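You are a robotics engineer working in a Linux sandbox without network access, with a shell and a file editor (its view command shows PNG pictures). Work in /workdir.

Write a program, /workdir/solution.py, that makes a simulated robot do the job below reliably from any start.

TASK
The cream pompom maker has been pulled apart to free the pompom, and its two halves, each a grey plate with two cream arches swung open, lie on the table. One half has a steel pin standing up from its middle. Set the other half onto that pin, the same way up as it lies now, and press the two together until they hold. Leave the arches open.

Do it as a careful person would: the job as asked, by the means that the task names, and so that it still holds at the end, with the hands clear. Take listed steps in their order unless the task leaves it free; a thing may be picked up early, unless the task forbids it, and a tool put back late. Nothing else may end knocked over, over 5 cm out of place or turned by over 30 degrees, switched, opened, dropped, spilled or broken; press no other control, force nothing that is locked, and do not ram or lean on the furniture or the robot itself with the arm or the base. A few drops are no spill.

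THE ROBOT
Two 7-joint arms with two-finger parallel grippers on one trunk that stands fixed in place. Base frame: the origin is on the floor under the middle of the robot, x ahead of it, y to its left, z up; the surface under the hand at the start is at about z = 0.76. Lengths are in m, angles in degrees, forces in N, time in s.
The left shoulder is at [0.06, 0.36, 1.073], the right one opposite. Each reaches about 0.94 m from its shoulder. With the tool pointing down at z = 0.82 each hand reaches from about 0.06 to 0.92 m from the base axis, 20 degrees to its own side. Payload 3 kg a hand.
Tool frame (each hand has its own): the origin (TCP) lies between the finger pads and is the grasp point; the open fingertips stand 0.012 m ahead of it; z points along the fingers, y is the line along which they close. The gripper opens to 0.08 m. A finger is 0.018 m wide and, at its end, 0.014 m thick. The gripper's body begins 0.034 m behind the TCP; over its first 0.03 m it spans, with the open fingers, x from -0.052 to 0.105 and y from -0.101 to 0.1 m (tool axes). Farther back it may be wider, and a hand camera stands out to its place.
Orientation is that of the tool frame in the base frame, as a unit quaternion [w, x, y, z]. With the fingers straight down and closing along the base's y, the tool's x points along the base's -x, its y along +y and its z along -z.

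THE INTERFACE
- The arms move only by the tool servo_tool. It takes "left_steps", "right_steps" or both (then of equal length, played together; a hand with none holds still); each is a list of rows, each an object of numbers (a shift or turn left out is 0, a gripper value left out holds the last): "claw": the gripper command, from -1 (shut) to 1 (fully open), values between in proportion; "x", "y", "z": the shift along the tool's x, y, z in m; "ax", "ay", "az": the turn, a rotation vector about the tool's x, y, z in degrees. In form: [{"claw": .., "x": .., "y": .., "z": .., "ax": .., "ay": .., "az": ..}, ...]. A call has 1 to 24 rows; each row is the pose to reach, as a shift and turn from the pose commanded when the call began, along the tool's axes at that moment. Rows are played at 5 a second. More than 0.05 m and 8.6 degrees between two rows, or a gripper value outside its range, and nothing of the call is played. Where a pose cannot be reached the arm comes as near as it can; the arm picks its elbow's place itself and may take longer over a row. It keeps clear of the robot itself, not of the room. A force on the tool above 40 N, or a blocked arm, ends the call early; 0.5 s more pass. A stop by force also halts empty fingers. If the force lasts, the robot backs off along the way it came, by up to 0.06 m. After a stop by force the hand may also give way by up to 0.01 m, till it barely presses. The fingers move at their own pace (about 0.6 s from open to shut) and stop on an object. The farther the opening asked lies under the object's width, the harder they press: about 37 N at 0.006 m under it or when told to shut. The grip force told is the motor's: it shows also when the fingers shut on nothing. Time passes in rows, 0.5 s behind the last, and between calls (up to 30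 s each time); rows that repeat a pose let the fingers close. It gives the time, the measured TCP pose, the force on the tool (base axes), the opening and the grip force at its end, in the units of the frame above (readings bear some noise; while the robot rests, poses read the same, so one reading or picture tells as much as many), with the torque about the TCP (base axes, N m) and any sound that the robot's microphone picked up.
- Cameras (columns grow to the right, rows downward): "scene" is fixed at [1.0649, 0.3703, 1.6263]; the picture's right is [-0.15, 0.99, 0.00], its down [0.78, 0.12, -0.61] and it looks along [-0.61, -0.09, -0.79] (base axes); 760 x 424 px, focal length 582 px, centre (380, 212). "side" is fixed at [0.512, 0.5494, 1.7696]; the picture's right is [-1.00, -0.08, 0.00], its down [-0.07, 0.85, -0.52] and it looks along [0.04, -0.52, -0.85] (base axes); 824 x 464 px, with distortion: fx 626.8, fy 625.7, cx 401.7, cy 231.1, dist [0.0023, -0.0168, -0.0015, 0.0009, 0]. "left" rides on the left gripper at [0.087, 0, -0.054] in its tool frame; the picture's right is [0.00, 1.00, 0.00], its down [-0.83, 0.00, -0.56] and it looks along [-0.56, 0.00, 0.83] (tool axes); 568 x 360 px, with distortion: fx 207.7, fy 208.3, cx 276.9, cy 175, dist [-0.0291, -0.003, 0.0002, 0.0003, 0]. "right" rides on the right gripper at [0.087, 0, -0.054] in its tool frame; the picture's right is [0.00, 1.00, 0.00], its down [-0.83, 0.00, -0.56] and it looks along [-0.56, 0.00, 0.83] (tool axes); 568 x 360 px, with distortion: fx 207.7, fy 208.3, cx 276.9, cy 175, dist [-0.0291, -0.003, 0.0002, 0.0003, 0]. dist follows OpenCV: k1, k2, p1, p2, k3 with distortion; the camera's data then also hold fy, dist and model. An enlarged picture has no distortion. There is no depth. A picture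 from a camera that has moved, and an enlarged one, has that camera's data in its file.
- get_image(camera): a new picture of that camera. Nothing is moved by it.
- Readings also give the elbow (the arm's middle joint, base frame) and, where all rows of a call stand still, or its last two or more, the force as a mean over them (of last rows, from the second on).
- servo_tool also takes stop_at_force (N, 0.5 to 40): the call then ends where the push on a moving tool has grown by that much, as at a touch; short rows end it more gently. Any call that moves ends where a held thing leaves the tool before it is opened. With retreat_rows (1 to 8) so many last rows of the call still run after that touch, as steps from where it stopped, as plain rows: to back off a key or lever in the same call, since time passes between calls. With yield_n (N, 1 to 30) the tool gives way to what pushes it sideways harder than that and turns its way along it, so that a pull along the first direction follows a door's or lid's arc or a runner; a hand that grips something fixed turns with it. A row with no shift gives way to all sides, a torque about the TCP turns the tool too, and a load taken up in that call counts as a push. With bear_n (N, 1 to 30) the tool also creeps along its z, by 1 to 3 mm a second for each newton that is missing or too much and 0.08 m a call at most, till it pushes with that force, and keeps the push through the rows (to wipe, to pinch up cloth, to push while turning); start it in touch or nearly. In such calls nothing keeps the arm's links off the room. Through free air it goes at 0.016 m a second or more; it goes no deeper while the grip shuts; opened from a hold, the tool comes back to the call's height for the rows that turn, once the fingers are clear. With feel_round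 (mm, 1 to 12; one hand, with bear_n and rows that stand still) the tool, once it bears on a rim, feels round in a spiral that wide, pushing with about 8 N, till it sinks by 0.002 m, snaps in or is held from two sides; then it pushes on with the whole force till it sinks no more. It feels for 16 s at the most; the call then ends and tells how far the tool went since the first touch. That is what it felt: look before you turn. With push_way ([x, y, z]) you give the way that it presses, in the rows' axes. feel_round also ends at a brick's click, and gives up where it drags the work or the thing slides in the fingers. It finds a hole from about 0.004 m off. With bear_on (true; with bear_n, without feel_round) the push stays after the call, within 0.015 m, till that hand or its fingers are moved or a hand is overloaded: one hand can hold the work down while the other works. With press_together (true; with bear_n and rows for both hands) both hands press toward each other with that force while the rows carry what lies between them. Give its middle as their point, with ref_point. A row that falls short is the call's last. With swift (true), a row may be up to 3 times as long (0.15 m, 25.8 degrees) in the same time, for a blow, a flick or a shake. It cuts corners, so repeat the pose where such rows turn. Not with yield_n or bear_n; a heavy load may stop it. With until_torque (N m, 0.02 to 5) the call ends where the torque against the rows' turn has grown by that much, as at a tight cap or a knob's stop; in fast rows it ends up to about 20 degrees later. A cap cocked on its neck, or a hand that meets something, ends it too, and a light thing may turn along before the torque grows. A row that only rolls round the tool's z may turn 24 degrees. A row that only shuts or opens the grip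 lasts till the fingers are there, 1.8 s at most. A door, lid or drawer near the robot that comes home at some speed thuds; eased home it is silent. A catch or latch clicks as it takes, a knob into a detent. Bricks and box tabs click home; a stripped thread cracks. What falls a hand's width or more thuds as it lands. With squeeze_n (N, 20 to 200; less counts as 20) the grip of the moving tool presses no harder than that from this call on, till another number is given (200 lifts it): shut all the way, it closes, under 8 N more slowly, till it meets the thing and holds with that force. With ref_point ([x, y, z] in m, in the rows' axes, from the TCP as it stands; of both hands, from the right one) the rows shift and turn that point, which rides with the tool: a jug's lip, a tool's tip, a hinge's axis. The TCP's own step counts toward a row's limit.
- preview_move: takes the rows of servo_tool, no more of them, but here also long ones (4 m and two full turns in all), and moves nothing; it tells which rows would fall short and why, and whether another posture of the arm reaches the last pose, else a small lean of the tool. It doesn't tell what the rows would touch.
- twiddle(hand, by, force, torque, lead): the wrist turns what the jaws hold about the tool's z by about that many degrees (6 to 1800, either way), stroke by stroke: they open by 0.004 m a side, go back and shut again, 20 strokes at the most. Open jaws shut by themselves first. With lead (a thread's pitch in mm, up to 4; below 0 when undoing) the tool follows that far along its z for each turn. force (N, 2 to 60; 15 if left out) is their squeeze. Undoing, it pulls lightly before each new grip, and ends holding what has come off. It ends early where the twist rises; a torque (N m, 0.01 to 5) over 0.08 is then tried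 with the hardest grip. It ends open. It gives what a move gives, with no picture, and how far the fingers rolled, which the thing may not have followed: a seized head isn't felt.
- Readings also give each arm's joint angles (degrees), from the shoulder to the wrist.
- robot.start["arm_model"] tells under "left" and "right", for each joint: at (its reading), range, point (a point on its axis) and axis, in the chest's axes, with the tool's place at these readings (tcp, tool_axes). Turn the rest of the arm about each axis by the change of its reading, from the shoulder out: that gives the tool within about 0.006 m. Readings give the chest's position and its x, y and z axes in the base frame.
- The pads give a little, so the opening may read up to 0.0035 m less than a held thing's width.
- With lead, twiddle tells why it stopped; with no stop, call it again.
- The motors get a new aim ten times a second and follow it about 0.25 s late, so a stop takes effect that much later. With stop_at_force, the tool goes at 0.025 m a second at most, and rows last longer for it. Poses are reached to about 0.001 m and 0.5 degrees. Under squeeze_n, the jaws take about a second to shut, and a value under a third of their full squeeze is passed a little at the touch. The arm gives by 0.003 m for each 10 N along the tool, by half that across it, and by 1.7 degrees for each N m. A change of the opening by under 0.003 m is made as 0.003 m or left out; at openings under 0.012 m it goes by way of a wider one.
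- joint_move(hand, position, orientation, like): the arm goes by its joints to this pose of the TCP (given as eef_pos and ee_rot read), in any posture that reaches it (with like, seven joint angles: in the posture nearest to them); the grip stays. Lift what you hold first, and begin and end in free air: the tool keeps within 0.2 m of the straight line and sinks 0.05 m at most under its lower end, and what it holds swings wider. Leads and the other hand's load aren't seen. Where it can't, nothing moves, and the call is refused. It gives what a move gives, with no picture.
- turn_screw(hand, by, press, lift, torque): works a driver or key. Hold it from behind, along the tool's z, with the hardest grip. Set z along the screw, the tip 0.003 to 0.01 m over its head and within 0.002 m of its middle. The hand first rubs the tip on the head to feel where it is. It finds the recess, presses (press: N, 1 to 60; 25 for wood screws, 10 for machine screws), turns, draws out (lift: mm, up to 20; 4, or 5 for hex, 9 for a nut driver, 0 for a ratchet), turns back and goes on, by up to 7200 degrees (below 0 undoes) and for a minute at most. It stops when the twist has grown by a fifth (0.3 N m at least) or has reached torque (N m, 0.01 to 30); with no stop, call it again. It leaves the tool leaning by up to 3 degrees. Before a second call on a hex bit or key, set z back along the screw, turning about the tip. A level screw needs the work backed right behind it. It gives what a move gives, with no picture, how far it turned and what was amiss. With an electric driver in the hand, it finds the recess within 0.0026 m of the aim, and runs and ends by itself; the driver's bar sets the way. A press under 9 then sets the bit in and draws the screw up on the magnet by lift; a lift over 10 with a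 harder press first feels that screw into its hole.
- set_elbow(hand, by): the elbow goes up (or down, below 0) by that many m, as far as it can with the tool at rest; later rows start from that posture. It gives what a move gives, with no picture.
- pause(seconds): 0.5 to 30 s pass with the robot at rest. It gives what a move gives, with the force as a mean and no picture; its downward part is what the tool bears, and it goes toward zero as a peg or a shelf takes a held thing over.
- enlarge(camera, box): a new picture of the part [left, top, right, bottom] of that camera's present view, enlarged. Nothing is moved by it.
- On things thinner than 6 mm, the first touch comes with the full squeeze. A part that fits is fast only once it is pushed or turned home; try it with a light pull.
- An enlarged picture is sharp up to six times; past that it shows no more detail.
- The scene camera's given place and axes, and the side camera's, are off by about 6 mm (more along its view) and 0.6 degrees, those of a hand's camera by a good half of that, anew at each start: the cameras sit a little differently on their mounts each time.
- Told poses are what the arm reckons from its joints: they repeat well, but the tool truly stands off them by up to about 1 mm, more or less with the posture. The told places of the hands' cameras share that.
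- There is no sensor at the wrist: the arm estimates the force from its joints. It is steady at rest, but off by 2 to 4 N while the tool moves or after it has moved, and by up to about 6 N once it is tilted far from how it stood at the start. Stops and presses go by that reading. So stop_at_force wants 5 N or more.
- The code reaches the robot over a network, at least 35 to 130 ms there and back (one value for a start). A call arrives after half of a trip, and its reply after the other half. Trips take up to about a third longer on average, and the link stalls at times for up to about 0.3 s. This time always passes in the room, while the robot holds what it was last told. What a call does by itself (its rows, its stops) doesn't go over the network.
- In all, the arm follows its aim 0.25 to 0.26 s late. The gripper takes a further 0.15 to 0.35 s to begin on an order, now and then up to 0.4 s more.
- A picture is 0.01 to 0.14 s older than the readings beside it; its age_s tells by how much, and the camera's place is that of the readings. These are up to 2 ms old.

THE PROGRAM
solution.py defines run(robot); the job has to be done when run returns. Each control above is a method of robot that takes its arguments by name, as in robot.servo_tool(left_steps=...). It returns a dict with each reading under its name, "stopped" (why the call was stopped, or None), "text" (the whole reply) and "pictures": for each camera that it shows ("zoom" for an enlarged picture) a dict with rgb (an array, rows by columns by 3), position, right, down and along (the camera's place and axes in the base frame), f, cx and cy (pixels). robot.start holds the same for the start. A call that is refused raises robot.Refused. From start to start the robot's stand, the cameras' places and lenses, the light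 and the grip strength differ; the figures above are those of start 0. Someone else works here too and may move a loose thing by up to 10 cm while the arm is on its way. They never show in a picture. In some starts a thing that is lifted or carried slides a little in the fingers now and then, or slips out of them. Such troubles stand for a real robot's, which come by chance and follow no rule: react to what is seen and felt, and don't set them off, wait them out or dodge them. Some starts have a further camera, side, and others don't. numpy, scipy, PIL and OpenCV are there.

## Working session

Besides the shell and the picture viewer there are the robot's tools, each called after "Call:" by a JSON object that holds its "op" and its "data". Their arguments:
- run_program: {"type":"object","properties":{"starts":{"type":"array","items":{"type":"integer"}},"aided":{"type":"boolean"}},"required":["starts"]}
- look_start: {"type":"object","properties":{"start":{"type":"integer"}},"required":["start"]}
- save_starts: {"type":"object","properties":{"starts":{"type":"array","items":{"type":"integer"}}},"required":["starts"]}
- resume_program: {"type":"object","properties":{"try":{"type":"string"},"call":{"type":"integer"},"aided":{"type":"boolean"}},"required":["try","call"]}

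Start 0 reads:
clock: 0.0
left_eef_pos: [0.3396, 0.6739, 0.9794]
left_ee_rot: [0.0, 0.0, 1.0, 0.0]
left_wrist_force: [0.0, 0.0, 0.0]
left_moment: [0.0, 0.0, 0.0]
left_opening: 0.0801
left_gripper_force: 0.0
left_joint angles: [-49.5, -14.2, 1.2, 149.2, 0.4, 44.9, -48.6]
left_elbow: [0.063, 0.3611, 1.3999]
right_eef_pos: [0.5097, -0.1142, 0.9949]
right_ee_rot: [-0.001, 0.001, 1.0, 0.0]
right_wrist_force: [0.0, 0.0, 0.0]
right_moment: [0.0, 0.0, 0.0]
right_opening: 0.0801
right_gripper_force: 0.0
right_joint angles: [21.2, -0.5, 7.5, 131.1, 0.2, 49.5, 28.6]
right_elbow: [0.13, -0.321, 1.39]
chest position: [0.0, 0.0001, 1.0729]
chest axes: [[1.0, 0.0, 0.0], [0.0, 1.0, 0.0], [0.0, 0.0, 1.0]]
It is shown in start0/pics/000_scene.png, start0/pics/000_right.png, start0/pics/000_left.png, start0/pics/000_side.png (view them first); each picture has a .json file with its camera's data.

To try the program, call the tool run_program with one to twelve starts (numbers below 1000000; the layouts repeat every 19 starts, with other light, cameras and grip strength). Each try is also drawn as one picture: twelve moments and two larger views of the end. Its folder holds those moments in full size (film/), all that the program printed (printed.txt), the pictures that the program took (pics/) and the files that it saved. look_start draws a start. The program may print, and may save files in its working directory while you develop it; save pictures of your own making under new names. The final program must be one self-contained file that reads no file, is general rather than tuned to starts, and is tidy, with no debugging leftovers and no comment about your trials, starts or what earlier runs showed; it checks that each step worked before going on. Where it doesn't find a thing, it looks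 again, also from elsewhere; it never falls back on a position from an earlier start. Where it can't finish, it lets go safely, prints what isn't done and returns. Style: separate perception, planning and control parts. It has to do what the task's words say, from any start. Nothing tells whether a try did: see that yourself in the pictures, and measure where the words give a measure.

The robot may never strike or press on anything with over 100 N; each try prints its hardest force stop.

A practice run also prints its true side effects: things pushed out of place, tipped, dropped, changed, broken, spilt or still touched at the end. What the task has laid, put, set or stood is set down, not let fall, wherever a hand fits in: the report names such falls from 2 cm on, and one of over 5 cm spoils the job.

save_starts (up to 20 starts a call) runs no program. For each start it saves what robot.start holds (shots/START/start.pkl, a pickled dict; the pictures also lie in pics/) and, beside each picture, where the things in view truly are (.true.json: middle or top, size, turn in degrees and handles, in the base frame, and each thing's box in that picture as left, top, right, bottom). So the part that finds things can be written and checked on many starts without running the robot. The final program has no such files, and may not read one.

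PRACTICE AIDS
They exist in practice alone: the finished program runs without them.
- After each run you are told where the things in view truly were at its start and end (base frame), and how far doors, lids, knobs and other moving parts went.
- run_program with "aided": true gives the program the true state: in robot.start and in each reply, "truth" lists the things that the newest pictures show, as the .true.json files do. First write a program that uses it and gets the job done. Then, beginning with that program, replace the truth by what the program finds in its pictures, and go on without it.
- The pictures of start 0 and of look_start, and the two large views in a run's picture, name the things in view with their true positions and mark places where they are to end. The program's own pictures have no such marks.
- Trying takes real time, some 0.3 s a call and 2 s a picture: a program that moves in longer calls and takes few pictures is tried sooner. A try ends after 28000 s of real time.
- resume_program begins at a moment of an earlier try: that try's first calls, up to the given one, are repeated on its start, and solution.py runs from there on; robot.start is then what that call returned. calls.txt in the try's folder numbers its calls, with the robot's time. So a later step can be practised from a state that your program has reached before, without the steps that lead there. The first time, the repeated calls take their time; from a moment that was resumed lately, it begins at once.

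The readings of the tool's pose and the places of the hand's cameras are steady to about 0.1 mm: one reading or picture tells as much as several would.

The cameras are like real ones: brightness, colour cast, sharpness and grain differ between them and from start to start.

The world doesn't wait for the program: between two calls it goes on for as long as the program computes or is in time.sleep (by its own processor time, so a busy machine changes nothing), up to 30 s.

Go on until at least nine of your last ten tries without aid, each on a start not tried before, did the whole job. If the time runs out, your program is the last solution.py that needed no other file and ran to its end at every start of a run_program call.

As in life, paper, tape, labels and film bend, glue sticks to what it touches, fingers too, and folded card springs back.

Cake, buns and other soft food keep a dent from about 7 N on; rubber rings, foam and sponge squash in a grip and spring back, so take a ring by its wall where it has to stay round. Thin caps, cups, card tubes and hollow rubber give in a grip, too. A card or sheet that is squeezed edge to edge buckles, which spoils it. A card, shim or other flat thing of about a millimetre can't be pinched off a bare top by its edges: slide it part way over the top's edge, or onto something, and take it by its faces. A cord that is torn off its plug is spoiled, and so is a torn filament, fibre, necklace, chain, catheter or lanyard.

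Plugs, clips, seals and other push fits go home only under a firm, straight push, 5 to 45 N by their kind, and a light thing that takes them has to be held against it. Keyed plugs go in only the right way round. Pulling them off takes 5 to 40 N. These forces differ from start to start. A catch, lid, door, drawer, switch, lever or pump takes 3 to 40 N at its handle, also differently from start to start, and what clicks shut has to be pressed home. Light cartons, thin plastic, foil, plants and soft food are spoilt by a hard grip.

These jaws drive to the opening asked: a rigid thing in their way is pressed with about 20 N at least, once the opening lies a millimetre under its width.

```bash
cd /workdir; ls -laR . | head -60; cat start0/pics/*.json; nproc; python3 -V
```

```text
.:
total 16
drwxr-xr-x  4 agent agent 4096 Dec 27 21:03 .
drwxr-xr-x 22 root  root  4096 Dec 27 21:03 ..
drwxr-xr-x  2 agent agent 4096 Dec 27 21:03 pics
drwxr-xr-x  3 agent agent 4096 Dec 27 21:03 start0

./pics:
total 8
drwxr-xr-x 2 agent agent 4096 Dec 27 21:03 .
drwxr-xr-x 4 agent agent 4096 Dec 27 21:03 ..

./start0:
total 12
drwxr-xr-x 3 agent agent 4096 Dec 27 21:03 .
drwxr-xr-x 4 agent agent 4096 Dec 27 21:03 ..
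drwxr-xr-x 2 agent agent 4096 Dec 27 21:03 pics

./start0/pics:
total 1608
drwxr-xr-x 2 agent agent   4096 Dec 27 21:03 .
drwxr-xr-x 3 agent agent   4096 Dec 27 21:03 ..
-rw-r--r-- 1 agent agent    270 Jan  1  1970 000_left.json
-rw-r--r-- 1 agent agent 268000 Jan  1  1970 000_left.png
-rw-r--r-- 1 agent agent    273 Jan  1  1970 000_right.json
-rw-r--r-- 1 agent agent 280577 Jan  1  1970 000_right.png
-rw-r--r-- 1 agent agent    198 Jan  1  1970 000_scene.json
-rw-r--r-- 1 agent agent 576568 Jan  1  1970 000_scene.png
-rw-r--r-- 1 agent agent    275 Jan  1  1970 000_side.json
-rw-r--r-- 1 agent agent 491191 Jan  1  1970 000_side.png
{"position": [0.2532, 0.6745, 1.0325], "right": [0.0009, 1.0, 0.0007], "down": [0.8273, -0.0011, 0.5617], "along": [0.5617, 0.0, -0.8273], "f": 207.7, "cx": 276.9, "cy": 175.0, "fy": 208.3, "dist": [-0.0291, -0.003, 0.0002, 0.0003, 0], "model": "radial", "age_s": 0.114}{"position": [0.423, -0.1151, 1.0491], "right": [0.0021, 1.0, 0.0001], "down": [0.8289, -0.0018, 0.5594], "along": [0.5594, -0.0011, -0.829], "f": 207.7, "cx": 276.9, "cy": 175.0, "fy": 208.3, "dist": [-0.0291, -0.003, 0.0002, 0.0003, 0], "model": "radial", "age_s": 0.138}{"position": [1.0649, 0.3703, 1.6263], "right": [-0.1536, 0.9881, 0.0], "down": [0.7802, 0.1213, -0.6137], "along": [-0.6064, -0.0943, -0.7896], "f": 582.5, "cx": 380.0, "cy": 212.0, "age_s": 0.138}{"position": [0.512, 0.5494, 1.7696], "right": [-0.9966, -0.0818, 0.0], "down": [-0.07, 0.8519, -0.5191], "along": [0.0425, -0.5173, -0.8547], "f": 626.8, "cx": 401.7, "cy": 231.1, "fy": 625.7, "dist": [0.0023, -0.0168, -0.0015, 0.0009, 0], "model": "radial", "age_s": 0.121}2
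Python 3.13.15
```

View /workdir/start0/pics/000_scene.png

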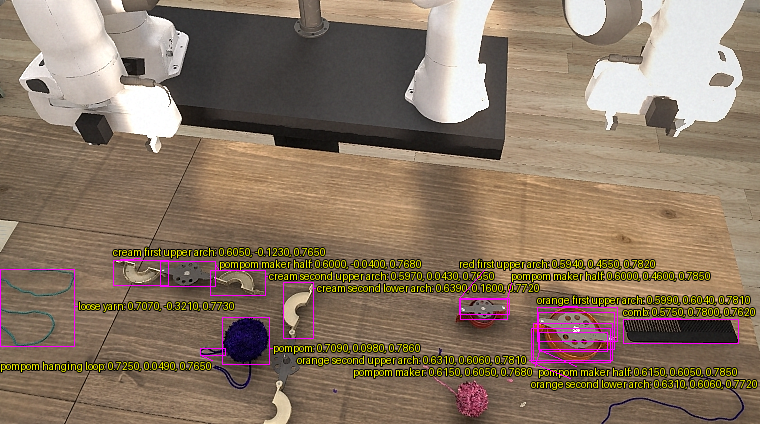

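View /workdir/start0/pics/000_right.png

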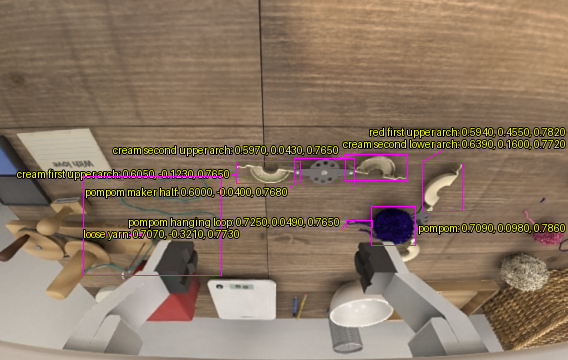

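View /workdir/start0/pics/000_left.png

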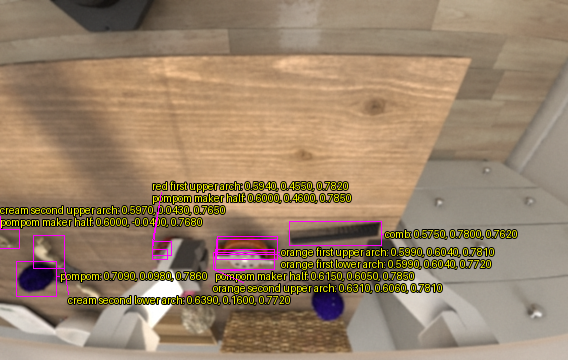

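View /workdir/start0/pics/000_side.png

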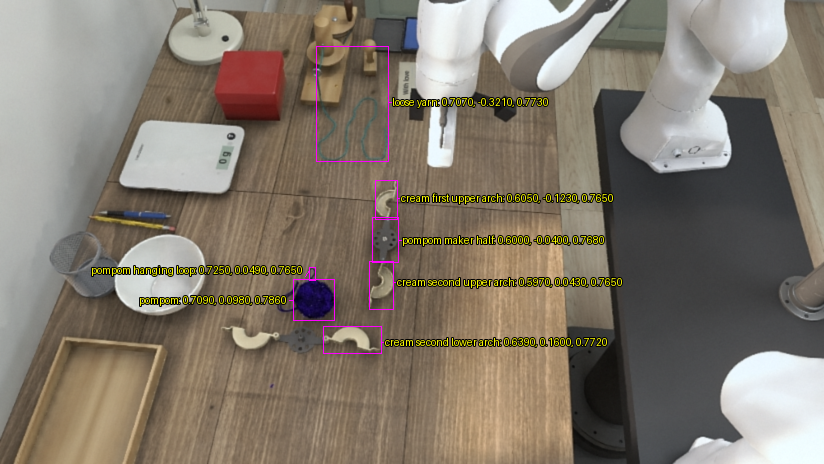

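Call:
{"op": "save_starts", "data": {"starts": [0,1,2,3,4,5,6,7,8,9,10,11,12,13,14,15,16,17,18]}}

```text
shots/0: start.pkl, pics/000_scene.true.json, pics/000_right.true.json, pics/000_left.true.json, pics/000_side.true.json
shots/1: start.pkl, pics/000_scene.true.json, pics/000_right.true.json, pics/000_left.true.json, pics/000_side.true.json
shots/2: start.pkl, pics/000_scene.true.json, pics/000_right.true.json, pics/000_left.true.json, pics/000_side.true.json
shots/3: start.pkl, pics/000_scene.true.json, pics/000_right.true.json, pics/000_left.true.json, pics/000_side.true.json
shots/4: start.pkl, pics/000_scene.true.json, pics/000_right.true.json, pics/000_left.true.json, pics/000_side.true.json
shots/5: start.pkl, pics/000_scene.true.json, pics/000_right.true.json, pics/000_left.true.json, pics/000_side.true.json
shots/6: start.pkl, pics/000_scene.true.json, pics/000_right.true.json, pics/000_left.true.json, pics/000_side.true.json
shots/7: start.pkl, pics/000_scene.true.json, pics/000_right.true.json, pics/000_left.true.json, pics/000_side.true.json
shots/8: start.pkl, pics/000_scene.true.json, pics/000_right.true.json, pics/000_left.true.json, pics/000_side.true.json
shots/9: start.pkl, pics/000_scene.true.json, pics/000_right.true.json, pics/000_left.true.json, pics/000_side.true.json
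shots/10: start.pkl, pics/000_scene.true.json, pics/000_right.true.json, pics/000_left.true.json, pics/000_side.true.json
shots/11: start.pkl, pics/000_scene.true.json, pics/000_right.true.json, pics/000_left.true.json, pics/000_side.true.json
shots/12: start.pkl, pics/000_scene.true.json, pics/000_right.true.json, pics/000_left.true.json, pics/000_side.true.json
shots/13: start.pkl, pics/000_scene.true.json, pics/000_right.true.json, pics/000_left.true.json, pics/000_side.true.json
shots/14: start.pkl, pics/000_scene.true.json, pics/000_right.true.json, pics/000_left.true.json, pics/000_side.true.json
shots/15: start.pkl, pics/000_scene.true.json, pics/000_right.true.json, pics/000_left.true.json, pics/000_side.true.json
shots/16: start.pkl, pics/000_scene.true.json, pics/000_right.true.json, pics/000_left.true.json, pics/000_side.true.json
shots/17: start.pkl, pics/000_scene.true.json, pics/000_right.true.json, pics/000_left.true.json, pics/000_side.true.json
shots/18: start.pkl, pics/000_scene.true.json, pics/000_right.true.json, pics/000_left.true.json, pics/000_side.true.json
```

```bash
cd /workdir; ls shots/0 shots/0/pics; for c in scene side right; do cat shots/0/pics/000_$c.true.json; echo; done; python3 -c "
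import pickle
d=pickle.load(open('shots/0/start.pkl','rb'))
for k,v in d.items():
    if k=='pictures':
        for c,p in v.items(): print(c,{a:(b if a!='rgb' else b.shape) for a,b in p.items()})
    else: print(k,repr(v))
"
```

```text
shots/0:
pics
start.pkl

shots/0/pics:
000_left.json
000_left.png
000_left.true.json
000_right.json
000_right.png
000_right.true.json
000_scene.json
000_scene.png
000_scene.true.json
000_side.json
000_side.png
000_side.true.json
{"time_s": 0.0, "things": [{"name": "cream first upper arch", "centre": [0.605, -0.123, 0.765], "handles": [[0.62, -0.145, 0.765]], "moves": "turns", "axis": [0.0, 0.0, 1.0], "pivot": [0.6, -0.082, 0.765], "now": 172.0, "shut_open": [0.0, 180.0], "box": [113, 260, 168, 285]}, {"name": "pompom maker half", "centre": [0.6, -0.04, 0.768], "size": [0.096, 0.048, 0.016], "yaw": -90.0, "tilt": 0, "foot_top_z": [0.76, 0.776], "box": [160, 261, 215, 286]}, {"name": "cream second upper arch", "centre": [0.597, 0.043, 0.765], "handles": [[0.584, 0.066, 0.765]], "moves": "turns", "axis": [0.0, 0.0, 1.0], "pivot": [0.6, 0.003, 0.765], "now": 168.0, "shut_open": [0.0, 180.0], "box": [210, 270, 265, 295]}, {"name": "orange first upper arch", "centre": [0.599, 0.604, 0.781], "handles": [[0.581, 0.631, 0.781]], "moves": "turns", "axis": [0.0, 0.0, 1.0], "pivot": [0.608, 0.553, 0.781], "now": 0.0, "shut_open": [0.0, 180.0], "box": [537, 307, 617, 341]}, {"name": "comb", "centre": [0.575, 0.78, 0.762], "size": [0.175, 0.04, 0.004], "yaw": -82.0, "tilt": 0, "foot_top_z": [0.76, 0.764], "box": [623, 319, 738, 343]}, {"name": "orange first lower arch", "centre": [0.599, 0.604, 0.772], "handles": [[0.581, 0.631, 0.771]], "moves": "turns", "axis": [0.0, 0.0, 1.0], "pivot": [0.608, 0.553, 0.771], "now": 0.0, "shut_open": [0.0, 180.0]},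 {"name": "pompom maker half", "centre": [0.615, 0.605, 0.785], "size": [0.116, 0.062, 0.016], "yaw": -98.0, "tilt": 0, "foot_top_z": [0.777, 0.793], "box": [538, 312, 614, 349]}, {"name": "pompom hanging loop", "centre": [0.725, 0.049, 0.765], "corners": [[0.73, 0.027, 0.761], [0.719, 0.074, 0.767], [0.719, 0.074, 0.767], [0.724, 0.027, 0.762]], "top_z": 0.779, "box": [200, 348, 225, 355]}, {"name": "pompom maker", "centre": [0.615, 0.605, 0.768], "size": [0.116, 0.062, 0.016], "yaw": -98.0, "tilt": 0, "foot_top_z": [0.76, 0.776], "box": [539, 332, 607, 351]}, {"name": "pompom", "centre": [0.709, 0.098, 0.786], "corners": [[0.739, 0.107, 0.786], [0.7, 0.131, 0.788], [0.676, 0.106, 0.791], [0.722, 0.068, 0.779]], "top_z": 0.816, "box": [222, 317, 269, 364]}, {"name": "orange second upper arch", "centre": [0.631, 0.606, 0.781], "handles": [[0.649, 0.579, 0.781]], "moves": "turns", "axis": [0.0, 0.0, 1.0], "pivot": [0.622, 0.657, 0.781], "now": -0.0, "shut_open": [0.0, 180.0], "box": [533, 323, 612, 360]}, {"name": "loose yarn", "centre": [0.707, -0.321, 0.773], "corners": [[0.775, -0.465, 0.844], [0.746, -0.23, 0.761], [0.623, -0.243, 0.761], [0.659, -0.395, 0.761]], "top_z": 0.844, "box": [0, 269, 74, 346]}, {"name": "orange second lower arch", "centre": [0.631, 0.606, 0.772], "handles": [[0.649, 0.579, 0.771]], "moves": "turns", "axis": [0.0, 0.0, 1.0], "pivot": [0.622, 0.657, 0.771], "now": -0.0, "shut_open": [0.0, 180.0], "box": [531, 328, 610, 362]}, {"name": "cream second lower arch", "centre": [0.639, 0.16, 0.772], "handles": [[0.616, 0.147, 0.771]], "moves": "turns", "axis": [0.0, 0.0, 1.0], "pivot": [0.679, 0.163, 0.771], "now": 168.0, "shut_open": [0.0, 180.0], "box": [283, 282, 313, 338]}, {"name": "pompom maker half", "centre": [0.6, 0.46, 0.785], "size": [0.076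, 0.033, 0.016], "yaw": -78.0, "tilt": 0, "foot_top_z": [0.777, 0.793], "box": [460, 299, 507, 319]}, {"name": "red first upper arch", "centre": [0.594, 0.455, 0.782], "handles": [[0.578, 0.467, 0.781]], "moves": "turns", "axis": [0.0, 0.0, 1.0], "pivot": [0.607, 0.428, 0.781], "now": 0.0, "shut_open": [0.0, 180.0], "box": [459, 298, 509, 314]}]}
{"time_s": 0.0, "things": [{"name": "cream first upper arch", "centre": [0.605, -0.123, 0.765], "handles": [[0.62, -0.145, 0.765]], "moves": "turns", "axis": [0.0, 0.0, 1.0], "pivot": [0.6, -0.082, 0.765], "now": 172.0, "shut_open": [0.0, 180.0], "box": [375, 180, 397, 219]}, {"name": "pompom maker half", "centre": [0.6, -0.04, 0.768], "size": [0.096, 0.048, 0.016], "yaw": -90.0, "tilt": 0, "foot_top_z": [0.76, 0.776], "box": [372, 217, 398, 262]}, {"name": "cream second upper arch", "centre": [0.597, 0.043, 0.765], "handles": [[0.584, 0.066, 0.765]], "moves": "turns", "axis": [0.0, 0.0, 1.0], "pivot": [0.6, 0.003, 0.765], "now": 168.0, "shut_open": [0.0, 180.0], "box": [369, 261, 393, 309]}, {"name": "orange first upper arch", "centre": [0.599, 0.604, 0.781], "handles": [[0.581, 0.631, 0.781]], "moves": "turns", "axis": [0.0, 0.0, 1.0], "pivot": [0.608, 0.553, 0.781], "now": 0.0, "shut_open": [0.0, 180.0]}, {"name": "comb", "centre": [0.575, 0.78, 0.762], "size": [0.175, 0.04, 0.004], "yaw": -82.0, "tilt": 0, "foot_top_z": [0.76, 0.764]}, {"name": "orange first lower arch", "centre": [0.599, 0.604, 0.772], "handles": [[0.581, 0.631, 0.771]], "moves": "turns", "axis": [0.0, 0.0, 1.0], "pivot": [0.608, 0.553, 0.771], "now": 0.0, "shut_open": [0.0, 180.0]}, {"name": "pompom maker half", "centre": [0.615, 0.605, 0.785], "size": [0.116, 0.062, 0.016], "yaw": -98.0, "tilt": 0, "foot_top_z": [0.777, 0.793]}, {"name": "pompom hanging loop",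 "centre": [0.725, 0.049, 0.765], "corners": [[0.73, 0.027, 0.761], [0.719, 0.074, 0.767], [0.719, 0.074, 0.767], [0.724, 0.027, 0.762]], "top_z": 0.779, "box": [309, 267, 315, 280]}, {"name": "pompom maker", "centre": [0.615, 0.605, 0.768], "size": [0.116, 0.062, 0.016], "yaw": -98.0, "tilt": 0, "foot_top_z": [0.76, 0.776]}, {"name": "pompom", "centre": [0.709, 0.098, 0.786], "corners": [[0.739, 0.107, 0.786], [0.7, 0.131, 0.788], [0.676, 0.106, 0.791], [0.722, 0.068, 0.779]], "top_z": 0.816, "box": [293, 279, 334, 320]}, {"name": "orange second upper arch", "centre": [0.631, 0.606, 0.781], "handles": [[0.649, 0.579, 0.781]], "moves": "turns", "axis": [0.0, 0.0, 1.0], "pivot": [0.622, 0.657, 0.781], "now": -0.0, "shut_open": [0.0, 180.0]}, {"name": "loose yarn", "centre": [0.707, -0.321, 0.773], "corners": [[0.775, -0.465, 0.844], [0.746, -0.23, 0.761], [0.623, -0.243, 0.761], [0.659, -0.395, 0.761]], "top_z": 0.844, "box": [316, 46, 388, 161]}, {"name": "orange second lower arch", "centre": [0.631, 0.606, 0.772], "handles": [[0.649, 0.579, 0.771]], "moves": "turns", "axis": [0.0, 0.0, 1.0], "pivot": [0.622, 0.657, 0.771], "now": -0.0, "shut_open": [0.0, 180.0]}, {"name": "cream second lower arch", "centre": [0.639, 0.16, 0.772], "handles": [[0.616, 0.147, 0.771]], "moves": "turns", "axis": [0.0, 0.0, 1.0], "pivot": [0.679, 0.163, 0.771], "now": 168.0, "shut_open": [0.0, 180.0], "box": [323, 326, 381, 353]}, {"name": "pompom maker half", "centre": [0.6, 0.46, 0.785], "size": [0.076, 0.033, 0.016], "yaw": -78.0, "tilt": 0, "foot_top_z": [0.777, 0.793]}, {"name": "red first upper arch", "centre": [0.594, 0.455, 0.782], "handles": [[0.578, 0.467, 0.781]], "moves": "turns", "axis": [0.0, 0.0, 1.0], "pivot": [0.607, 0.428, 0.781], "now": 0.0, "shut_open": [0.0, 180.0]}]}
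{"time_s": 0.0, "things": [{"name": "cream first upper arch", "centre": [0.605, -0.123, 0.765], "handles": [[0.62, -0.145, 0.765]], "moves": "turns", "axis": [0.0, 0.0, 1.0], "pivot": [0.6, -0.082, 0.765], "now": 172.0, "shut_open": [0.0, 180.0], "box": [236, 161, 300, 183]}, {"name": "pompom maker half", "centre": [0.6, -0.04, 0.768], "size": [0.096, 0.048, 0.016], "yaw": -90.0, "tilt": 0, "foot_top_z": [0.76, 0.776], "box": [294, 158, 354, 185]}, {"name": "cream second upper arch", "centre": [0.597, 0.043, 0.765], "handles": [[0.584, 0.066, 0.765]], "moves": "turns", "axis": [0.0, 0.0, 1.0], "pivot": [0.6, 0.003, 0.765], "now": 168.0, "shut_open": [0.0, 180.0], "box": [345, 154, 407, 180]}, {"name": "orange first upper arch", "centre": [0.599, 0.604, 0.781], "handles": [[0.581, 0.631, 0.781]], "moves": "turns", "axis": [0.0, 0.0, 1.0], "pivot": [0.608, 0.553, 0.781], "now": 0.0, "shut_open": [0.0, 180.0]}, {"name": "comb", "centre": [0.575, 0.78, 0.762], "size": [0.175, 0.04, 0.004], "yaw": -82.0, "tilt": 0, "foot_top_z": [0.76, 0.764]}, {"name": "orange first lower arch", "centre": [0.599, 0.604, 0.772], "handles": [[0.581, 0.631, 0.771]], "moves": "turns", "axis": [0.0, 0.0, 1.0], "pivot": [0.608, 0.553, 0.771], "now": 0.0, "shut_open": [0.0, 180.0]}, {"name": "pompom maker half", "centre": [0.615, 0.605, 0.785], "size": [0.116, 0.062, 0.016], "yaw": -98.0, "tilt": 0, "foot_top_z": [0.777, 0.793]}, {"name": "pompom hanging loop", "centre": [0.725, 0.049, 0.765], "corners": [[0.73, 0.027, 0.761], [0.719, 0.074, 0.767], [0.719, 0.074, 0.767], [0.724, 0.027, 0.762]], "top_z": 0.779, "box": [346, 220, 372, 227]}, {"name": "pompom maker", "centre": [0.615, 0.605, 0.768], "size": [0.116, 0.062, 0.016], "yaw": -98.0, "tilt": 0, "foot_top_z": [0.76, 0.776]}, {"name": "pompom",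 "centre": [0.709, 0.098, 0.786], "corners": [[0.739, 0.107, 0.786], [0.7, 0.131, 0.788], [0.676, 0.106, 0.791], [0.722, 0.068, 0.779]], "top_z": 0.816, "box": [371, 206, 415, 245]}, {"name": "orange second upper arch", "centre": [0.631, 0.606, 0.781], "handles": [[0.649, 0.579, 0.781]], "moves": "turns", "axis": [0.0, 0.0, 1.0], "pivot": [0.622, 0.657, 0.781], "now": -0.0, "shut_open": [0.0, 180.0]}, {"name": "loose yarn", "centre": [0.707, -0.321, 0.773], "corners": [[0.775, -0.465, 0.844], [0.746, -0.23, 0.761], [0.623, -0.243, 0.761], [0.659, -0.395, 0.761]], "top_z": 0.844, "box": [83, 176, 221, 275]}, {"name": "orange second lower arch", "centre": [0.631, 0.606, 0.772], "handles": [[0.649, 0.579, 0.771]], "moves": "turns", "axis": [0.0, 0.0, 1.0], "pivot": [0.622, 0.657, 0.771], "now": -0.0, "shut_open": [0.0, 180.0]}, {"name": "cream second lower arch", "centre": [0.639, 0.16, 0.772], "handles": [[0.616, 0.147, 0.771]], "moves": "turns", "axis": [0.0, 0.0, 1.0], "pivot": [0.679, 0.163, 0.771], "now": 168.0, "shut_open": [0.0, 180.0], "box": [422, 161, 462, 211]}, {"name": "pompom maker half", "centre": [0.6, 0.46, 0.785], "size": [0.076, 0.033, 0.016], "yaw": -78.0, "tilt": 0, "foot_top_z": [0.777, 0.793]}, {"name": "red first upper arch", "centre": [0.594, 0.455, 0.782], "handles": [[0.578, 0.467, 0.781]], "moves": "turns", "axis": [0.0, 0.0, 1.0], "pivot": [0.607, 0.428, 0.781], "now": 0.0, "shut_open": [0.0, 180.0], "box": [584, 175, 593, 184]}]}
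stopped None
text 'clock: 0.0\nleft_eef_pos: [0.3396, 0.6739, 0.9794]\nleft_ee_rot: [0.0, 0.0, 1.0, 0.0]\nleft_wrist_force: [0.0, 0.0, 0.0]\nleft_moment: [0.0, 0.0, 0.0]\nleft_opening: 0.0801\nleft_gripper_force: 0.0\nleft_joint angles: [-49.5, -14.2, 1.2, 149.2, 0.4, 44.9, -48.6]\nleft_elbow: [0.063, 0.3611, 1.3999]\nright_eef_pos: [0.5097, -0.1142, 0.9949]\nright_ee_rot: [-0.001, 0.001, 1.0, 0.0]\nright_wrist_force: [0.0, 0.0, 0.0]\nright_moment: [0.0, 0.0, 0.0]\nright_opening: 0.0801\nright_gripper_force: 0.0\nright_joint angles: [21.2, -0.5, 7.5, 131.1, 0.2, 49.5, 28.6]\nright_elbow: [0.13, -0.321, 1.39]\nchest position: [0.0, 0.0001, 1.0729]\nchest axes: [[1.0, 0.0, 0.0], [0.0, 1.0, 0.0], [0.0, 0.0, 1.0]]'
clock 0.0
left_eef_pos [0.3396, 0.6739, 0.9794]
left_ee_rot [0.0, 0.0, 1.0, 0.0]
left_wrist_force [0.0, 0.0, 0.0]
left_moment [0.0, 0.0, 0.0]
left_opening 0.0801
left_gripper_force 0.0
left_joint angles [-49.5, -14.2, 1.2, 149.2, 0.4, 44.9, -48.6]
left_elbow [0.063, 0.3611, 1.3999]
right_eef_pos [0.5097, -0.1142, 0.9949]
right_ee_rot [-0.001, 0.001, 1.0, 0.0]
right_wrist_force [0.0, 0.0, 0.0]
right_moment [0.0, 0.0, 0.0]
right_opening 0.0801
right_gripper_force 0.0
right_joint angles [21.2, -0.5, 7.5, 131.1, 0.2, 49.5, 28.6]
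right_elbow [0.13, -0.321, 1.39]
chest position [0.0, 0.0001, 1.0729]
chest axes [[1.0, 0.0, 0.0], [0.0, 1.0, 0.0], [0.0, 0.0, 1.0]]
scene {'position': array([1.0649, 0.3703, 1.6263]), 'right': array([-0.1536,  0.9881,  0.    ]), 'down': array([ 0.7802,  0.1213, -0.6137]), 'along': array([-0.6064, -0.0943, -0.7896]), 'f': 582.5, 'cx': 380.0, 'cy': 212.0, 'age_s': 0.138, 'rgb': (424, 760, 3)}
right {'position': array([ 0.423 , -0.1151,  1.0491]), 'right': array([2.1e-03, 1.0e+00, 1.0e-04]), 'down': array([ 0.8289, -0.0018,  0.5594]), 'along': array([ 0.5594, -0.0011, -0.829 ]), 'f': 207.7, 'cx': 276.9, 'cy': 175.0, 'fy': 208.3, 'dist': array([-0.0291, -0.003 ,  0.0002,  0.0003,  0.    ]), 'model': 'radial', 'age_s': 0.138, 'rgb': (360, 568, 3)}
left {'position': array([0.2532, 0.6745, 1.0325]), 'right': array([9.e-04, 1.e+00, 7.e-04]), 'down': array([ 0.8273, -0.0011,  0.5617]), 'along': array([ 0.5617,  0.    , -0.8273]), 'f': 207.7, 'cx': 276.9, 'cy': 175.0, 'fy': 208.3, 'dist': array([-0.0291, -0.003 ,  0.0002,  0.0003,  0.    ]), 'model': 'radial', 'age_s': 0.114, 'rgb': (360, 568, 3)}
side {'position': array([0.512 , 0.5494, 1.7696]), 'right': array([-0.9966, -0.0818,  0.    ]), 'down': array([-0.07  ,  0.8519, -0.5191]), 'along': array([ 0.0425, -0.5173, -0.8547]), 'f': 626.8, 'cx': 401.7, 'cy': 231.1, 'fy': 625.7, 'dist': array([ 0.0023, -0.0168, -0.0015,  0.0009,  0.    ]), 'model': 'radial', 'age_s': 0.121, 'rgb': (464, 824, 3)}
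arm_model {'left': {'at': [-49.53, -14.22, 1.25, 149.22, 0.44, 44.95, -48.63], 'range': [[-164.0, 164.0], [-99.0, 99.0], [-164.0, 164.0], [6.0, 174.0], [-164.0, 164.0], [-33.0, 179.0], [-209.0, 119.0]], 'point': [[0.06, 0.36, 0.0], [0.06, 0.36, 0.0], [0.0096, 0.301, 0.3063], [0.0629, 0.3606, 0.3266], [0.2814, 0.6077, 0.1133], [0.2814, 0.6077, 0.1133], [0.3396, 0.6738, 0.0064]], 'axis': [[0.0, 0.0, -1.0], [-0.7607, 0.6491, 0.0], [0.1594, 0.1868, -0.9694], [-0.7468, 0.665, 0.0053], [-0.4673, -0.5305, 0.7072], [-0.7505, 0.6609, -0.0001], [-0.0006, -0.0005, 1.0]], 'slides': [False, False, False, False, False, False, False], 'tcp': [0.3396, 0.6738, -0.0936], 'tool_axes': [[-1.0, -0.0001, -0.0006], [-0.0001, 1.0, 0.0005], [0.0006, 0.0005, -1.0]]}, 'right': {'at': [21.18, -0.48, 7.46, 131.14, 0.16, 49.45, 28.6], 'range': [[-164.0, 164.0], [-99.0, 99.0], [-164.0, 164.0], [6.0, 174.0], [-164.0, 164.0], [-33.0, 179.0], [-209.0, 119.0]], 'point': [[0.06, -0.36, 0.0], [0.06, -0.36, 0.0], [0.0575, -0.361, 0.316], [0.1299, -0.3214, 0.3167], [0.4329, -0.1562, 0.1291], [0.4329, -0.1562, 0.1291], [0.5099, -0.1142, 0.0219]], 'axis': [[0.0, 0.0, 1.0], [-0.3613, 0.9324, 0.0], [-0.0078, -0.003, 1.0], [-0.4793, 0.8777, -0.0011], [0.6661, 0.3629, -0.6516], [-0.4777, 0.8785, 0.001], [-0.0022, -0.0001, -1.0]], 'slides': [False, False, False, False, False, False, False], 'tcp': [0.5097, -0.1142, -0.0781], 'tool_axes': [[-1.0, 0.0012, 0.0022], [0.0012, 1.0, -0.0001], [-0.0022, -0.0001, -1.0]]}}
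```

```bash
cd /workdir; cat > summ.py <<'E'
import json,pickle,glob,sys
import numpy as np
for s in sorted(int(p.split('/')[1]) for p in glob.glob('shots/*')):
    d=pickle.load(open(f'shots/{s}/start.pkl','rb'))
    t=json.load(open(f'shots/{s}/pics/000_scene.true.json'))['things']
    print('==',s,list(d['pictures']),'L',d['left_eef_pos'],'R',d['right_eef_pos'],d['chest position'], d['pictures']['scene']['position'])
    for x in t:
        if 'cream' in x['name']: print('   ',x['name'],x['centre'],x['pivot'],x['now'])
        elif 'maker' in x['name']: print('   ',x['name'],x['centre'],x['size'],x['yaw'],x['tilt'])
        elif x['name']=='pompom': print('   ',x['name'],x['centre'])
E
python3 summ.py
```

```text
== 0 ['scene', 'right', 'left', 'side'] L [0.3396, 0.6739, 0.9794] R [0.5097, -0.1142, 0.9949] [0.0, 0.0001, 1.0729] [1.0649 0.3703 1.6263]
    cream first upper arch [0.605, -0.123, 0.765] [0.6, -0.082, 0.765] 172.0
    pompom maker half [0.6, -0.04, 0.768] [0.096, 0.048, 0.016] -90.0 0
    cream second upper arch [0.597, 0.043, 0.765] [0.6, 0.003, 0.765] 168.0
    pompom maker half [0.615, 0.605, 0.785] [0.116, 0.062, 0.016] -98.0 0
    pompom maker [0.615, 0.605, 0.768] [0.116, 0.062, 0.016] -98.0 0
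    pompom [0.709, 0.098, 0.786]
    cream second lower arch [0.639, 0.16, 0.772] [0.679, 0.163, 0.771] 168.0
    pompom maker half [0.6, 0.46, 0.785] [0.076, 0.033, 0.016] -78.0 0
== 1 ['scene', 'right', 'left', 'side'] L [0.4997, 0.1878, 0.9899] R [0.6267, -0.3035, 1.0618] [0.0001, 0.0001, 1.0729] [0.9534 0.3652 1.4043]
    cream second lower arch [0.689, 0.11, 0.772] [0.729, 0.113, 0.771] 168.0
    cream first upper arch [0.655, -0.173, 0.765] [0.65, -0.132, 0.765] 172.0
    cream second upper arch [0.647, -0.007, 0.765] [0.65, -0.047, 0.765] 168.0
    pompom maker half [0.65, 0.41, 0.785] [0.076, 0.033, 0.016] -78.0 0
    pompom maker [0.65, 0.41, 0.768] [0.076, 0.033, 0.016] -78.0 0
    pompom [0.759, 0.048, 0.786]
    pompom maker half [0.65, -0.09, 0.768] [0.096, 0.048, 0.016] -90.0 0
    pompom maker [0.772, 0.114, 0.768] [0.096, 0.048, 0.016] 1.0 0
== 2 ['scene', 'right', 'left', 'side'] L [0.4755, 0.2653, 1.0311] R [0.5209, -0.2544, 0.9837] [-0.0, 0.0002, 1.0731] [0.8218 0.5243 1.4599]
    cream first upper arch [0.705, -0.173, 0.765] [0.7, -0.133, 0.765] 172.0
    pompom maker half [0.7, -0.09, 0.768] [0.096, 0.048, 0.016] -90.0 0
    pompom maker half [0.7, 0.41, 0.785] [0.076, 0.033, 0.016] -78.0 0
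    cream second upper arch [0.697, -0.007, 0.765] [0.7, -0.048, 0.765] 168.0
    pompom maker [0.7, 0.41, 0.768] [0.076, 0.033, 0.016] -78.0 0
    cream second lower arch [0.739, 0.11, 0.772] [0.779, 0.113, 0.771] 168.0
== 3 ['scene', 'right', 'left', 'side'] L [0.5842, 0.2479, 0.9604] R [0.6316, -0.1439, 0.9993] [-0.0, 0.0001, 1.073] [1.109  0.0268 1.3374]
    cream second lower arch [0.639, 0.16, 0.772] [0.679, 0.163, 0.771] 168.0
    cream first upper arch [0.605, -0.123, 0.765] [0.6, -0.083, 0.765] 172.0
    pompom maker half [0.6, -0.04, 0.768] [0.096, 0.048, 0.016] -90.0 0
    pompom maker [0.722, 0.164, 0.768] [0.096, 0.048, 0.016] 1.0 0
    pompom [0.709, 0.098, 0.786]
    pompom maker half [0.6, 0.46, 0.785] [0.076, 0.033, 0.016] -78.0 0
    cream second upper arch [0.597, 0.043, 0.765] [0.6, 0.002, 0.765] 168.0
    pompom maker [0.6, 0.46, 0.768] [0.076, 0.033, 0.016] -78.0 0
    cream first lower arch [0.805, 0.171, 0.772] [0.764, 0.165, 0.771] 172.0
== 4 ['scene', 'right', 'left', 'side'] L [0.6214, 0.2165, 0.9679] R [0.5419, -0.17, 1.0303] [0.0002, -0.0001, 1.0732] [1.0031 0.2214 1.4488]
    cream second lower arch [0.689, 0.11, 0.772] [0.729, 0.113, 0.771] 168.0
    pompom maker half [0.65, 0.41, 0.785] [0.076, 0.033, 0.016] -78.0 0
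    pompom maker [0.772, 0.114, 0.768] [0.096, 0.048, 0.016] 1.0 0
    pompom [0.759, 0.048, 0.786]
    pompom maker [0.65, 0.41, 0.768] [0.076, 0.033, 0.016] -78.0 0
    cream first upper arch [0.655, -0.173, 0.765] [0.65, -0.133, 0.765] 172.0
    pompom maker half [0.65, -0.09, 0.768] [0.096, 0.048, 0.016] -90.0 0
    cream second upper arch [0.647, -0.007, 0.765] [0.65, -0.048, 0.765] 168.0
    pompom [0.796, 0.402, 0.78]
    cream first lower arch [0.855, 0.121, 0.772] [0.814, 0.115, 0.771] 172.0
== 5 ['scene', 'right', 'left', 'side'] L [0.5116, 0.2277, 0.9754] R [0.5336, -0.1876, 0.9643] [-0.0001, 0.0002, 1.073] [0.8977 0.4137 1.4406]
    cream first upper arch [0.705, -0.173, 0.765] [0.7, -0.133, 0.765] 172.0
    pompom maker half [0.7, -0.09, 0.768] [0.096, 0.048, 0.016] -90.0 0
    cream second upper arch [0.697, -0.007, 0.765] [0.7, -0.048, 0.765] 168.0
    pompom maker half [0.7, 0.41, 0.785] [0.076, 0.033, 0.016] -78.0 0
    cream second lower arch [0.739, 0.11, 0.772] [0.779, 0.113, 0.771] 168.0
    pompom maker [0.7, 0.41, 0.768] [0.076, 0.033, 0.016] -78.0 0
    pompom maker [0.822, 0.114, 0.768] [0.096, 0.048, 0.016] 1.0 0
    pompom [0.809, 0.048, 0.786]
== 6 ['scene', 'right', 'left', 'side'] L [0.542, 0.3642, 1.0369] R [0.5426, -0.1491, 1.017] [-0.0, -0.0, 1.073] [0.934  0.5988 1.7949]
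    cream first upper arch [0.605, -0.123, 0.765] [0.6, -0.083, 0.765] 172.0
    pompom maker half [0.6, 0.46, 0.785] [0.076, 0.033, 0.016] -78.0 0
    pompom maker half [0.6, -0.04, 0.768] [0.096, 0.048, 0.016] -90.0 0
    cream second upper arch [0.597, 0.043, 0.765] [0.6, 0.002, 0.765] 168.0
    pompom [0.746, 0.452, 0.78]
    cream second lower arch [0.639, 0.16, 0.772] [0.679, 0.163, 0.771] 168.0
    pompom maker half [0.615, 0.605, 0.785] [0.116, 0.062, 0.016] -98.0 0
== 7 ['scene', 'right', 'left', 'side'] L [0.6265, 0.2805, 0.9619] R [0.6003, -0.3147, 1.0466] [0.0001, -0.0001, 1.0729] [ 1.1648 -0.0544  1.4266]
    pompom maker half [0.65, 0.41, 0.785] [0.076, 0.033, 0.016] -78.0 0
    pompom maker [0.65, 0.41, 0.768] [0.076, 0.033, 0.016] -78.0 0
    cream second lower arch [0.689, 0.11, 0.772] [0.729, 0.113, 0.771] 168.0
    pompom [0.796, 0.402, 0.78]
    pompom maker [0.772, 0.114, 0.768] [0.096, 0.048, 0.016] 1.0 0
    pompom [0.759, 0.048, 0.786]
    cream first upper arch [0.655, -0.173, 0.765] [0.65, -0.133, 0.765] 172.0
    pompom maker half [0.665, 0.555, 0.785] [0.116, 0.062, 0.016] -98.0 0
== 8 ['scene', 'right', 'left', 'side'] L [0.6218, 0.2918, 1.0014] R [0.5975, -0.2601, 1.0027] [0.0002, 0.0001, 1.0732] [ 0.9623 -0.4267  1.4123]
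    pompom maker half [0.7, 0.41, 0.785] [0.076, 0.033, 0.016] -78.0 0
    cream first upper arch [0.705, -0.173, 0.765] [0.7, -0.133, 0.765] 172.0
    pompom maker [0.7, 0.41, 0.768] [0.076, 0.033, 0.016] -78.0 0
    pompom maker half [0.7, -0.09, 0.768] [0.096, 0.048, 0.016] -90.0 0
    cream second lower arch [0.739, 0.11, 0.772] [0.779, 0.113, 0.771] 168.0
    pompom [0.846, 0.402, 0.78]
    pompom maker half [0.715, 0.555, 0.785] [0.116, 0.062, 0.016] -98.0 0
== 9 ['scene', 'right', 'left', 'side'] L [0.4981, 0.3078, 1.047] R [0.5694, -0.2283, 1.0212] [-0.0, 0.0001, 1.0729] [1.0233 0.0102 1.4847]
    cream first upper arch [0.605, -0.123, 0.765] [0.6, -0.083, 0.765] 172.0
    pompom maker half [0.6, -0.04, 0.768] [0.096, 0.048, 0.016] -90.0 0
    pompom maker half [0.6, 0.46, 0.785] [0.076, 0.033, 0.016] -78.0 0
    cream second lower arch [0.639, 0.16, 0.772] [0.679, 0.163, 0.771] 168.0
    cream second upper arch [0.597, 0.043, 0.765] [0.6, 0.002, 0.765] 168.0
    pompom maker [0.722, 0.164, 0.768] [0.096, 0.048, 0.016] 1.0 0
    pompom [0.746, 0.452, 0.78]
== 10 ['scene', 'right', 'left', 'side'] L [0.5362, 0.2014, 1.0104] R [0.5541, -0.2212, 1.0378] [-0.0, 0.0001, 1.073] [1.029 0.012 1.482]
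    cream first upper arch [0.655, -0.173, 0.765] [0.65, -0.133, 0.765] 172.0
    cream second lower arch [0.689, 0.11, 0.772] [0.729, 0.113, 0.771] 168.0
    pompom maker half [0.65, -0.09, 0.768] [0.096, 0.048, 0.016] -90.0 0
    pompom maker half [0.65, 0.41, 0.785] [0.076, 0.033, 0.016] -78.0 0
    cream second upper arch [0.647, -0.007, 0.765] [0.65, -0.048, 0.765] 168.0
    pompom maker [0.65, 0.41, 0.768] [0.076, 0.033, 0.016] -78.0 0
    pompom [0.759, 0.048, 0.786]
    pompom maker [0.772, 0.114, 0.768] [0.096, 0.048, 0.016] 1.0 0
== 11 ['scene', 'right', 'left', 'side'] L [0.4942, 0.232, 1.0533] R [0.5836, -0.2326, 0.964] [0.0002, -0.0001, 1.073] [1.0457 0.2308 1.5036]
    cream first upper arch [0.705, -0.173, 0.765] [0.7, -0.132, 0.765] 172.0
    pompom maker half [0.7, -0.09, 0.768] [0.096, 0.048, 0.016] -90.0 0
    cream second upper arch [0.697, -0.007, 0.765] [0.7, -0.047, 0.765] 168.0
    pompom maker half [0.7, 0.41, 0.785] [0.076, 0.033, 0.016] -78.0 0
    cream second lower arch [0.739, 0.11, 0.772] [0.779, 0.113, 0.771] 168.0
    pompom [0.809, 0.048, 0.786]
== 12 ['scene', 'right', 'left', 'side'] L [0.4708, 0.2156, 1.0357] R [0.5163, -0.1426, 1.0044] [-0.0001, -0.0001, 1.0731] [0.9335 0.4419 1.3569]
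    cream first upper arch [0.605, -0.123, 0.765] [0.6, -0.083, 0.765] 172.0
    pompom maker half [0.6, -0.04, 0.768] [0.096, 0.048, 0.016] -90.0 0
    cream second upper arch [0.597, 0.043, 0.765] [0.6, 0.002, 0.765] 168.0
    cream second lower arch [0.639, 0.16, 0.772] [0.679, 0.163, 0.771] 168.0
    pompom [0.709, 0.098, 0.786]
    pompom maker half [0.6, 0.46, 0.785] [0.076, 0.033, 0.016] -78.0 0
    pompom maker [0.722, 0.164, 0.768] [0.096, 0.048, 0.016] 1.0 0
    pompom maker [0.6, 0.46, 0.768] [0.076, 0.033, 0.016] -78.0 0
== 13 ['scene', 'right', 'left', 'side'] L [0.5858, 0.2393, 0.9708] R [0.5912, -0.2447, 1.0336] [-0.0001, 0.0001, 1.0731] [1.1188 0.1097 1.381 ]
    pompom maker half [0.65, 0.41, 0.785] [0.076, 0.033, 0.016] -78.0 0
    cream second lower arch [0.689, 0.11, 0.772] [0.729, 0.113, 0.771] 168.0
    pompom maker [0.65, 0.41, 0.768] [0.076, 0.033, 0.016] -78.0 0
    cream first upper arch [0.655, -0.173, 0.765] [0.65, -0.133, 0.765] 172.0
    pompom maker [0.772, 0.114, 0.768] [0.096, 0.048, 0.016] 1.0 0
    pompom maker half [0.65, -0.09, 0.768] [0.096, 0.048, 0.016] -90.0 0
    pompom [0.759, 0.048, 0.786]
    pompom [0.796, 0.402, 0.78]
    cream second upper arch [0.647, -0.007, 0.765] [0.65, -0.048, 0.765] 168.0
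== 14 ['scene', 'right', 'left', 'side'] L [0.4866, 0.2024, 1.0205] R [0.4712, -0.2094, 0.9536] [-0.0001, 0.0001, 1.0728] [1.1477 0.7467 1.4846]
    cream first upper arch [0.705, -0.173, 0.765] [0.7, -0.132, 0.765] 172.0
    pompom maker half [0.7, -0.09, 0.768] [0.096, 0.048, 0.016] -90.0 0
    cream second upper arch [0.697, -0.007, 0.765] [0.7, -0.047, 0.765] 168.0
    cream second lower arch [0.739, 0.11, 0.772] [0.779, 0.113, 0.771] 168.0
    pompom maker half [0.7, 0.41, 0.785] [0.076, 0.033, 0.016] -78.0 0
    pompom maker [0.7, 0.41, 0.768] [0.076, 0.033, 0.016] -78.0 0
    pompom [0.809, 0.048, 0.786]
    pompom maker [0.822, 0.114, 0.768] [0.096, 0.048, 0.016] 1.0 0
== 15 ['scene', 'right', 'left', 'side'] L [0.5215, 0.1783, 1.0083] R [0.4939, -0.1872, 1.0565] [-0.0001, -0.0001, 1.0729] [1.0126 0.5961 1.6864]
    cream second lower arch [0.689, 0.11, 0.772] [0.729, 0.113, 0.771] 168.0
    cream second upper arch [0.647, -0.007, 0.765] [0.65, -0.048, 0.765] 168.0
    cream first upper arch [0.655, -0.173, 0.765] [0.65, -0.133, 0.765] 172.0
    pompom maker half [0.65, -0.09, 0.768] [0.096, 0.048, 0.016] -90.0 0
    pompom maker half [0.65, 0.41, 0.785] [0.076, 0.033, 0.016] -78.0 0
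    pompom [0.759, 0.048, 0.786]
    pompom maker [0.772, 0.114, 0.768] [0.096, 0.048, 0.016] 1.0 0
    pompom maker [0.65, 0.41, 0.768] [0.076, 0.033, 0.016] -78.0 0
== 16 ['scene', 'right', 'left', 'side'] L [0.6311, 0.2607, 1.0453] R [0.602, -0.1858, 1.0404] [0.0, 0.0002, 1.073] [0.9836 0.4328 1.3834]
    cream first upper arch [0.705, -0.173, 0.765] [0.7, -0.132, 0.765] 172.0
    pompom maker half [0.7, -0.09, 0.768] [0.096, 0.048, 0.016] -90.0 0
    pompom maker half [0.7, 0.41, 0.785] [0.076, 0.033, 0.016] -78.0 0
    pompom maker [0.7, 0.41, 0.768] [0.076, 0.033, 0.016] -78.0 0
    cream second lower arch [0.739, 0.11, 0.772] [0.779, 0.113, 0.771] 168.0
    cream second upper arch [0.697, -0.007, 0.765] [0.7, -0.047, 0.765] 168.0
    pompom [0.846, 0.402, 0.78]
    pompom maker [0.822, 0.114, 0.768] [0.096, 0.048, 0.016] 1.0 0
    pompom [0.809, 0.048, 0.786]
    pompom maker half [0.715, 0.555, 0.785] [0.116, 0.062, 0.016] -98.0 0
== 17 ['scene', 'right', 'left', 'side'] L [0.5211, 0.275, 1.0581] R [0.6208, -0.2642, 1.0084] [0.0, -0.0003, 1.0728] [ 1.2272 -0.1171  1.3976]
    cream first upper arch [0.705, -0.173, 0.765] [0.7, -0.133, 0.765] 172.0
    pompom maker half [0.7, -0.09, 0.768] [0.096, 0.048, 0.016] -90.0 0
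    pompom maker half [0.7, 0.41, 0.785] [0.076, 0.033, 0.016] -78.0 0
    cream second upper arch [0.697, -0.007, 0.765] [0.7, -0.048, 0.765] 168.0
    pompom maker [0.7, 0.41, 0.768] [0.076, 0.033, 0.016] -78.0 0
    cream second lower arch [0.739, 0.11, 0.772] [0.779, 0.113, 0.771] 168.0
== 18 ['scene', 'right', 'left', 'side'] L [0.4679, 0.2245, 1.0038] R [0.5228, -0.2298, 1.0375] [0.0002, 0.0001, 1.0729] [1.0109 0.5258 1.2784]
    cream first upper arch [0.705, -0.173, 0.765] [0.7, -0.132, 0.765] 172.0
    pompom maker half [0.7, -0.09, 0.768] [0.096, 0.048, 0.016] -90.0 0
    pompom maker half [0.7, 0.41, 0.785] [0.076, 0.033, 0.016] -78.0 0
    cream second lower arch [0.739, 0.11, 0.772] [0.779, 0.113, 0.771] 168.0
    pompom maker [0.7, 0.41, 0.768] [0.076, 0.033, 0.016] -78.0 0
    cream second upper arch [0.697, -0.007, 0.765] [0.7, -0.047, 0.765] 168.0
    pompom [0.809, 0.048, 0.786]
    pompom maker [0.822, 0.114, 0.768] [0.096, 0.048, 0.016] 1.0 0
```

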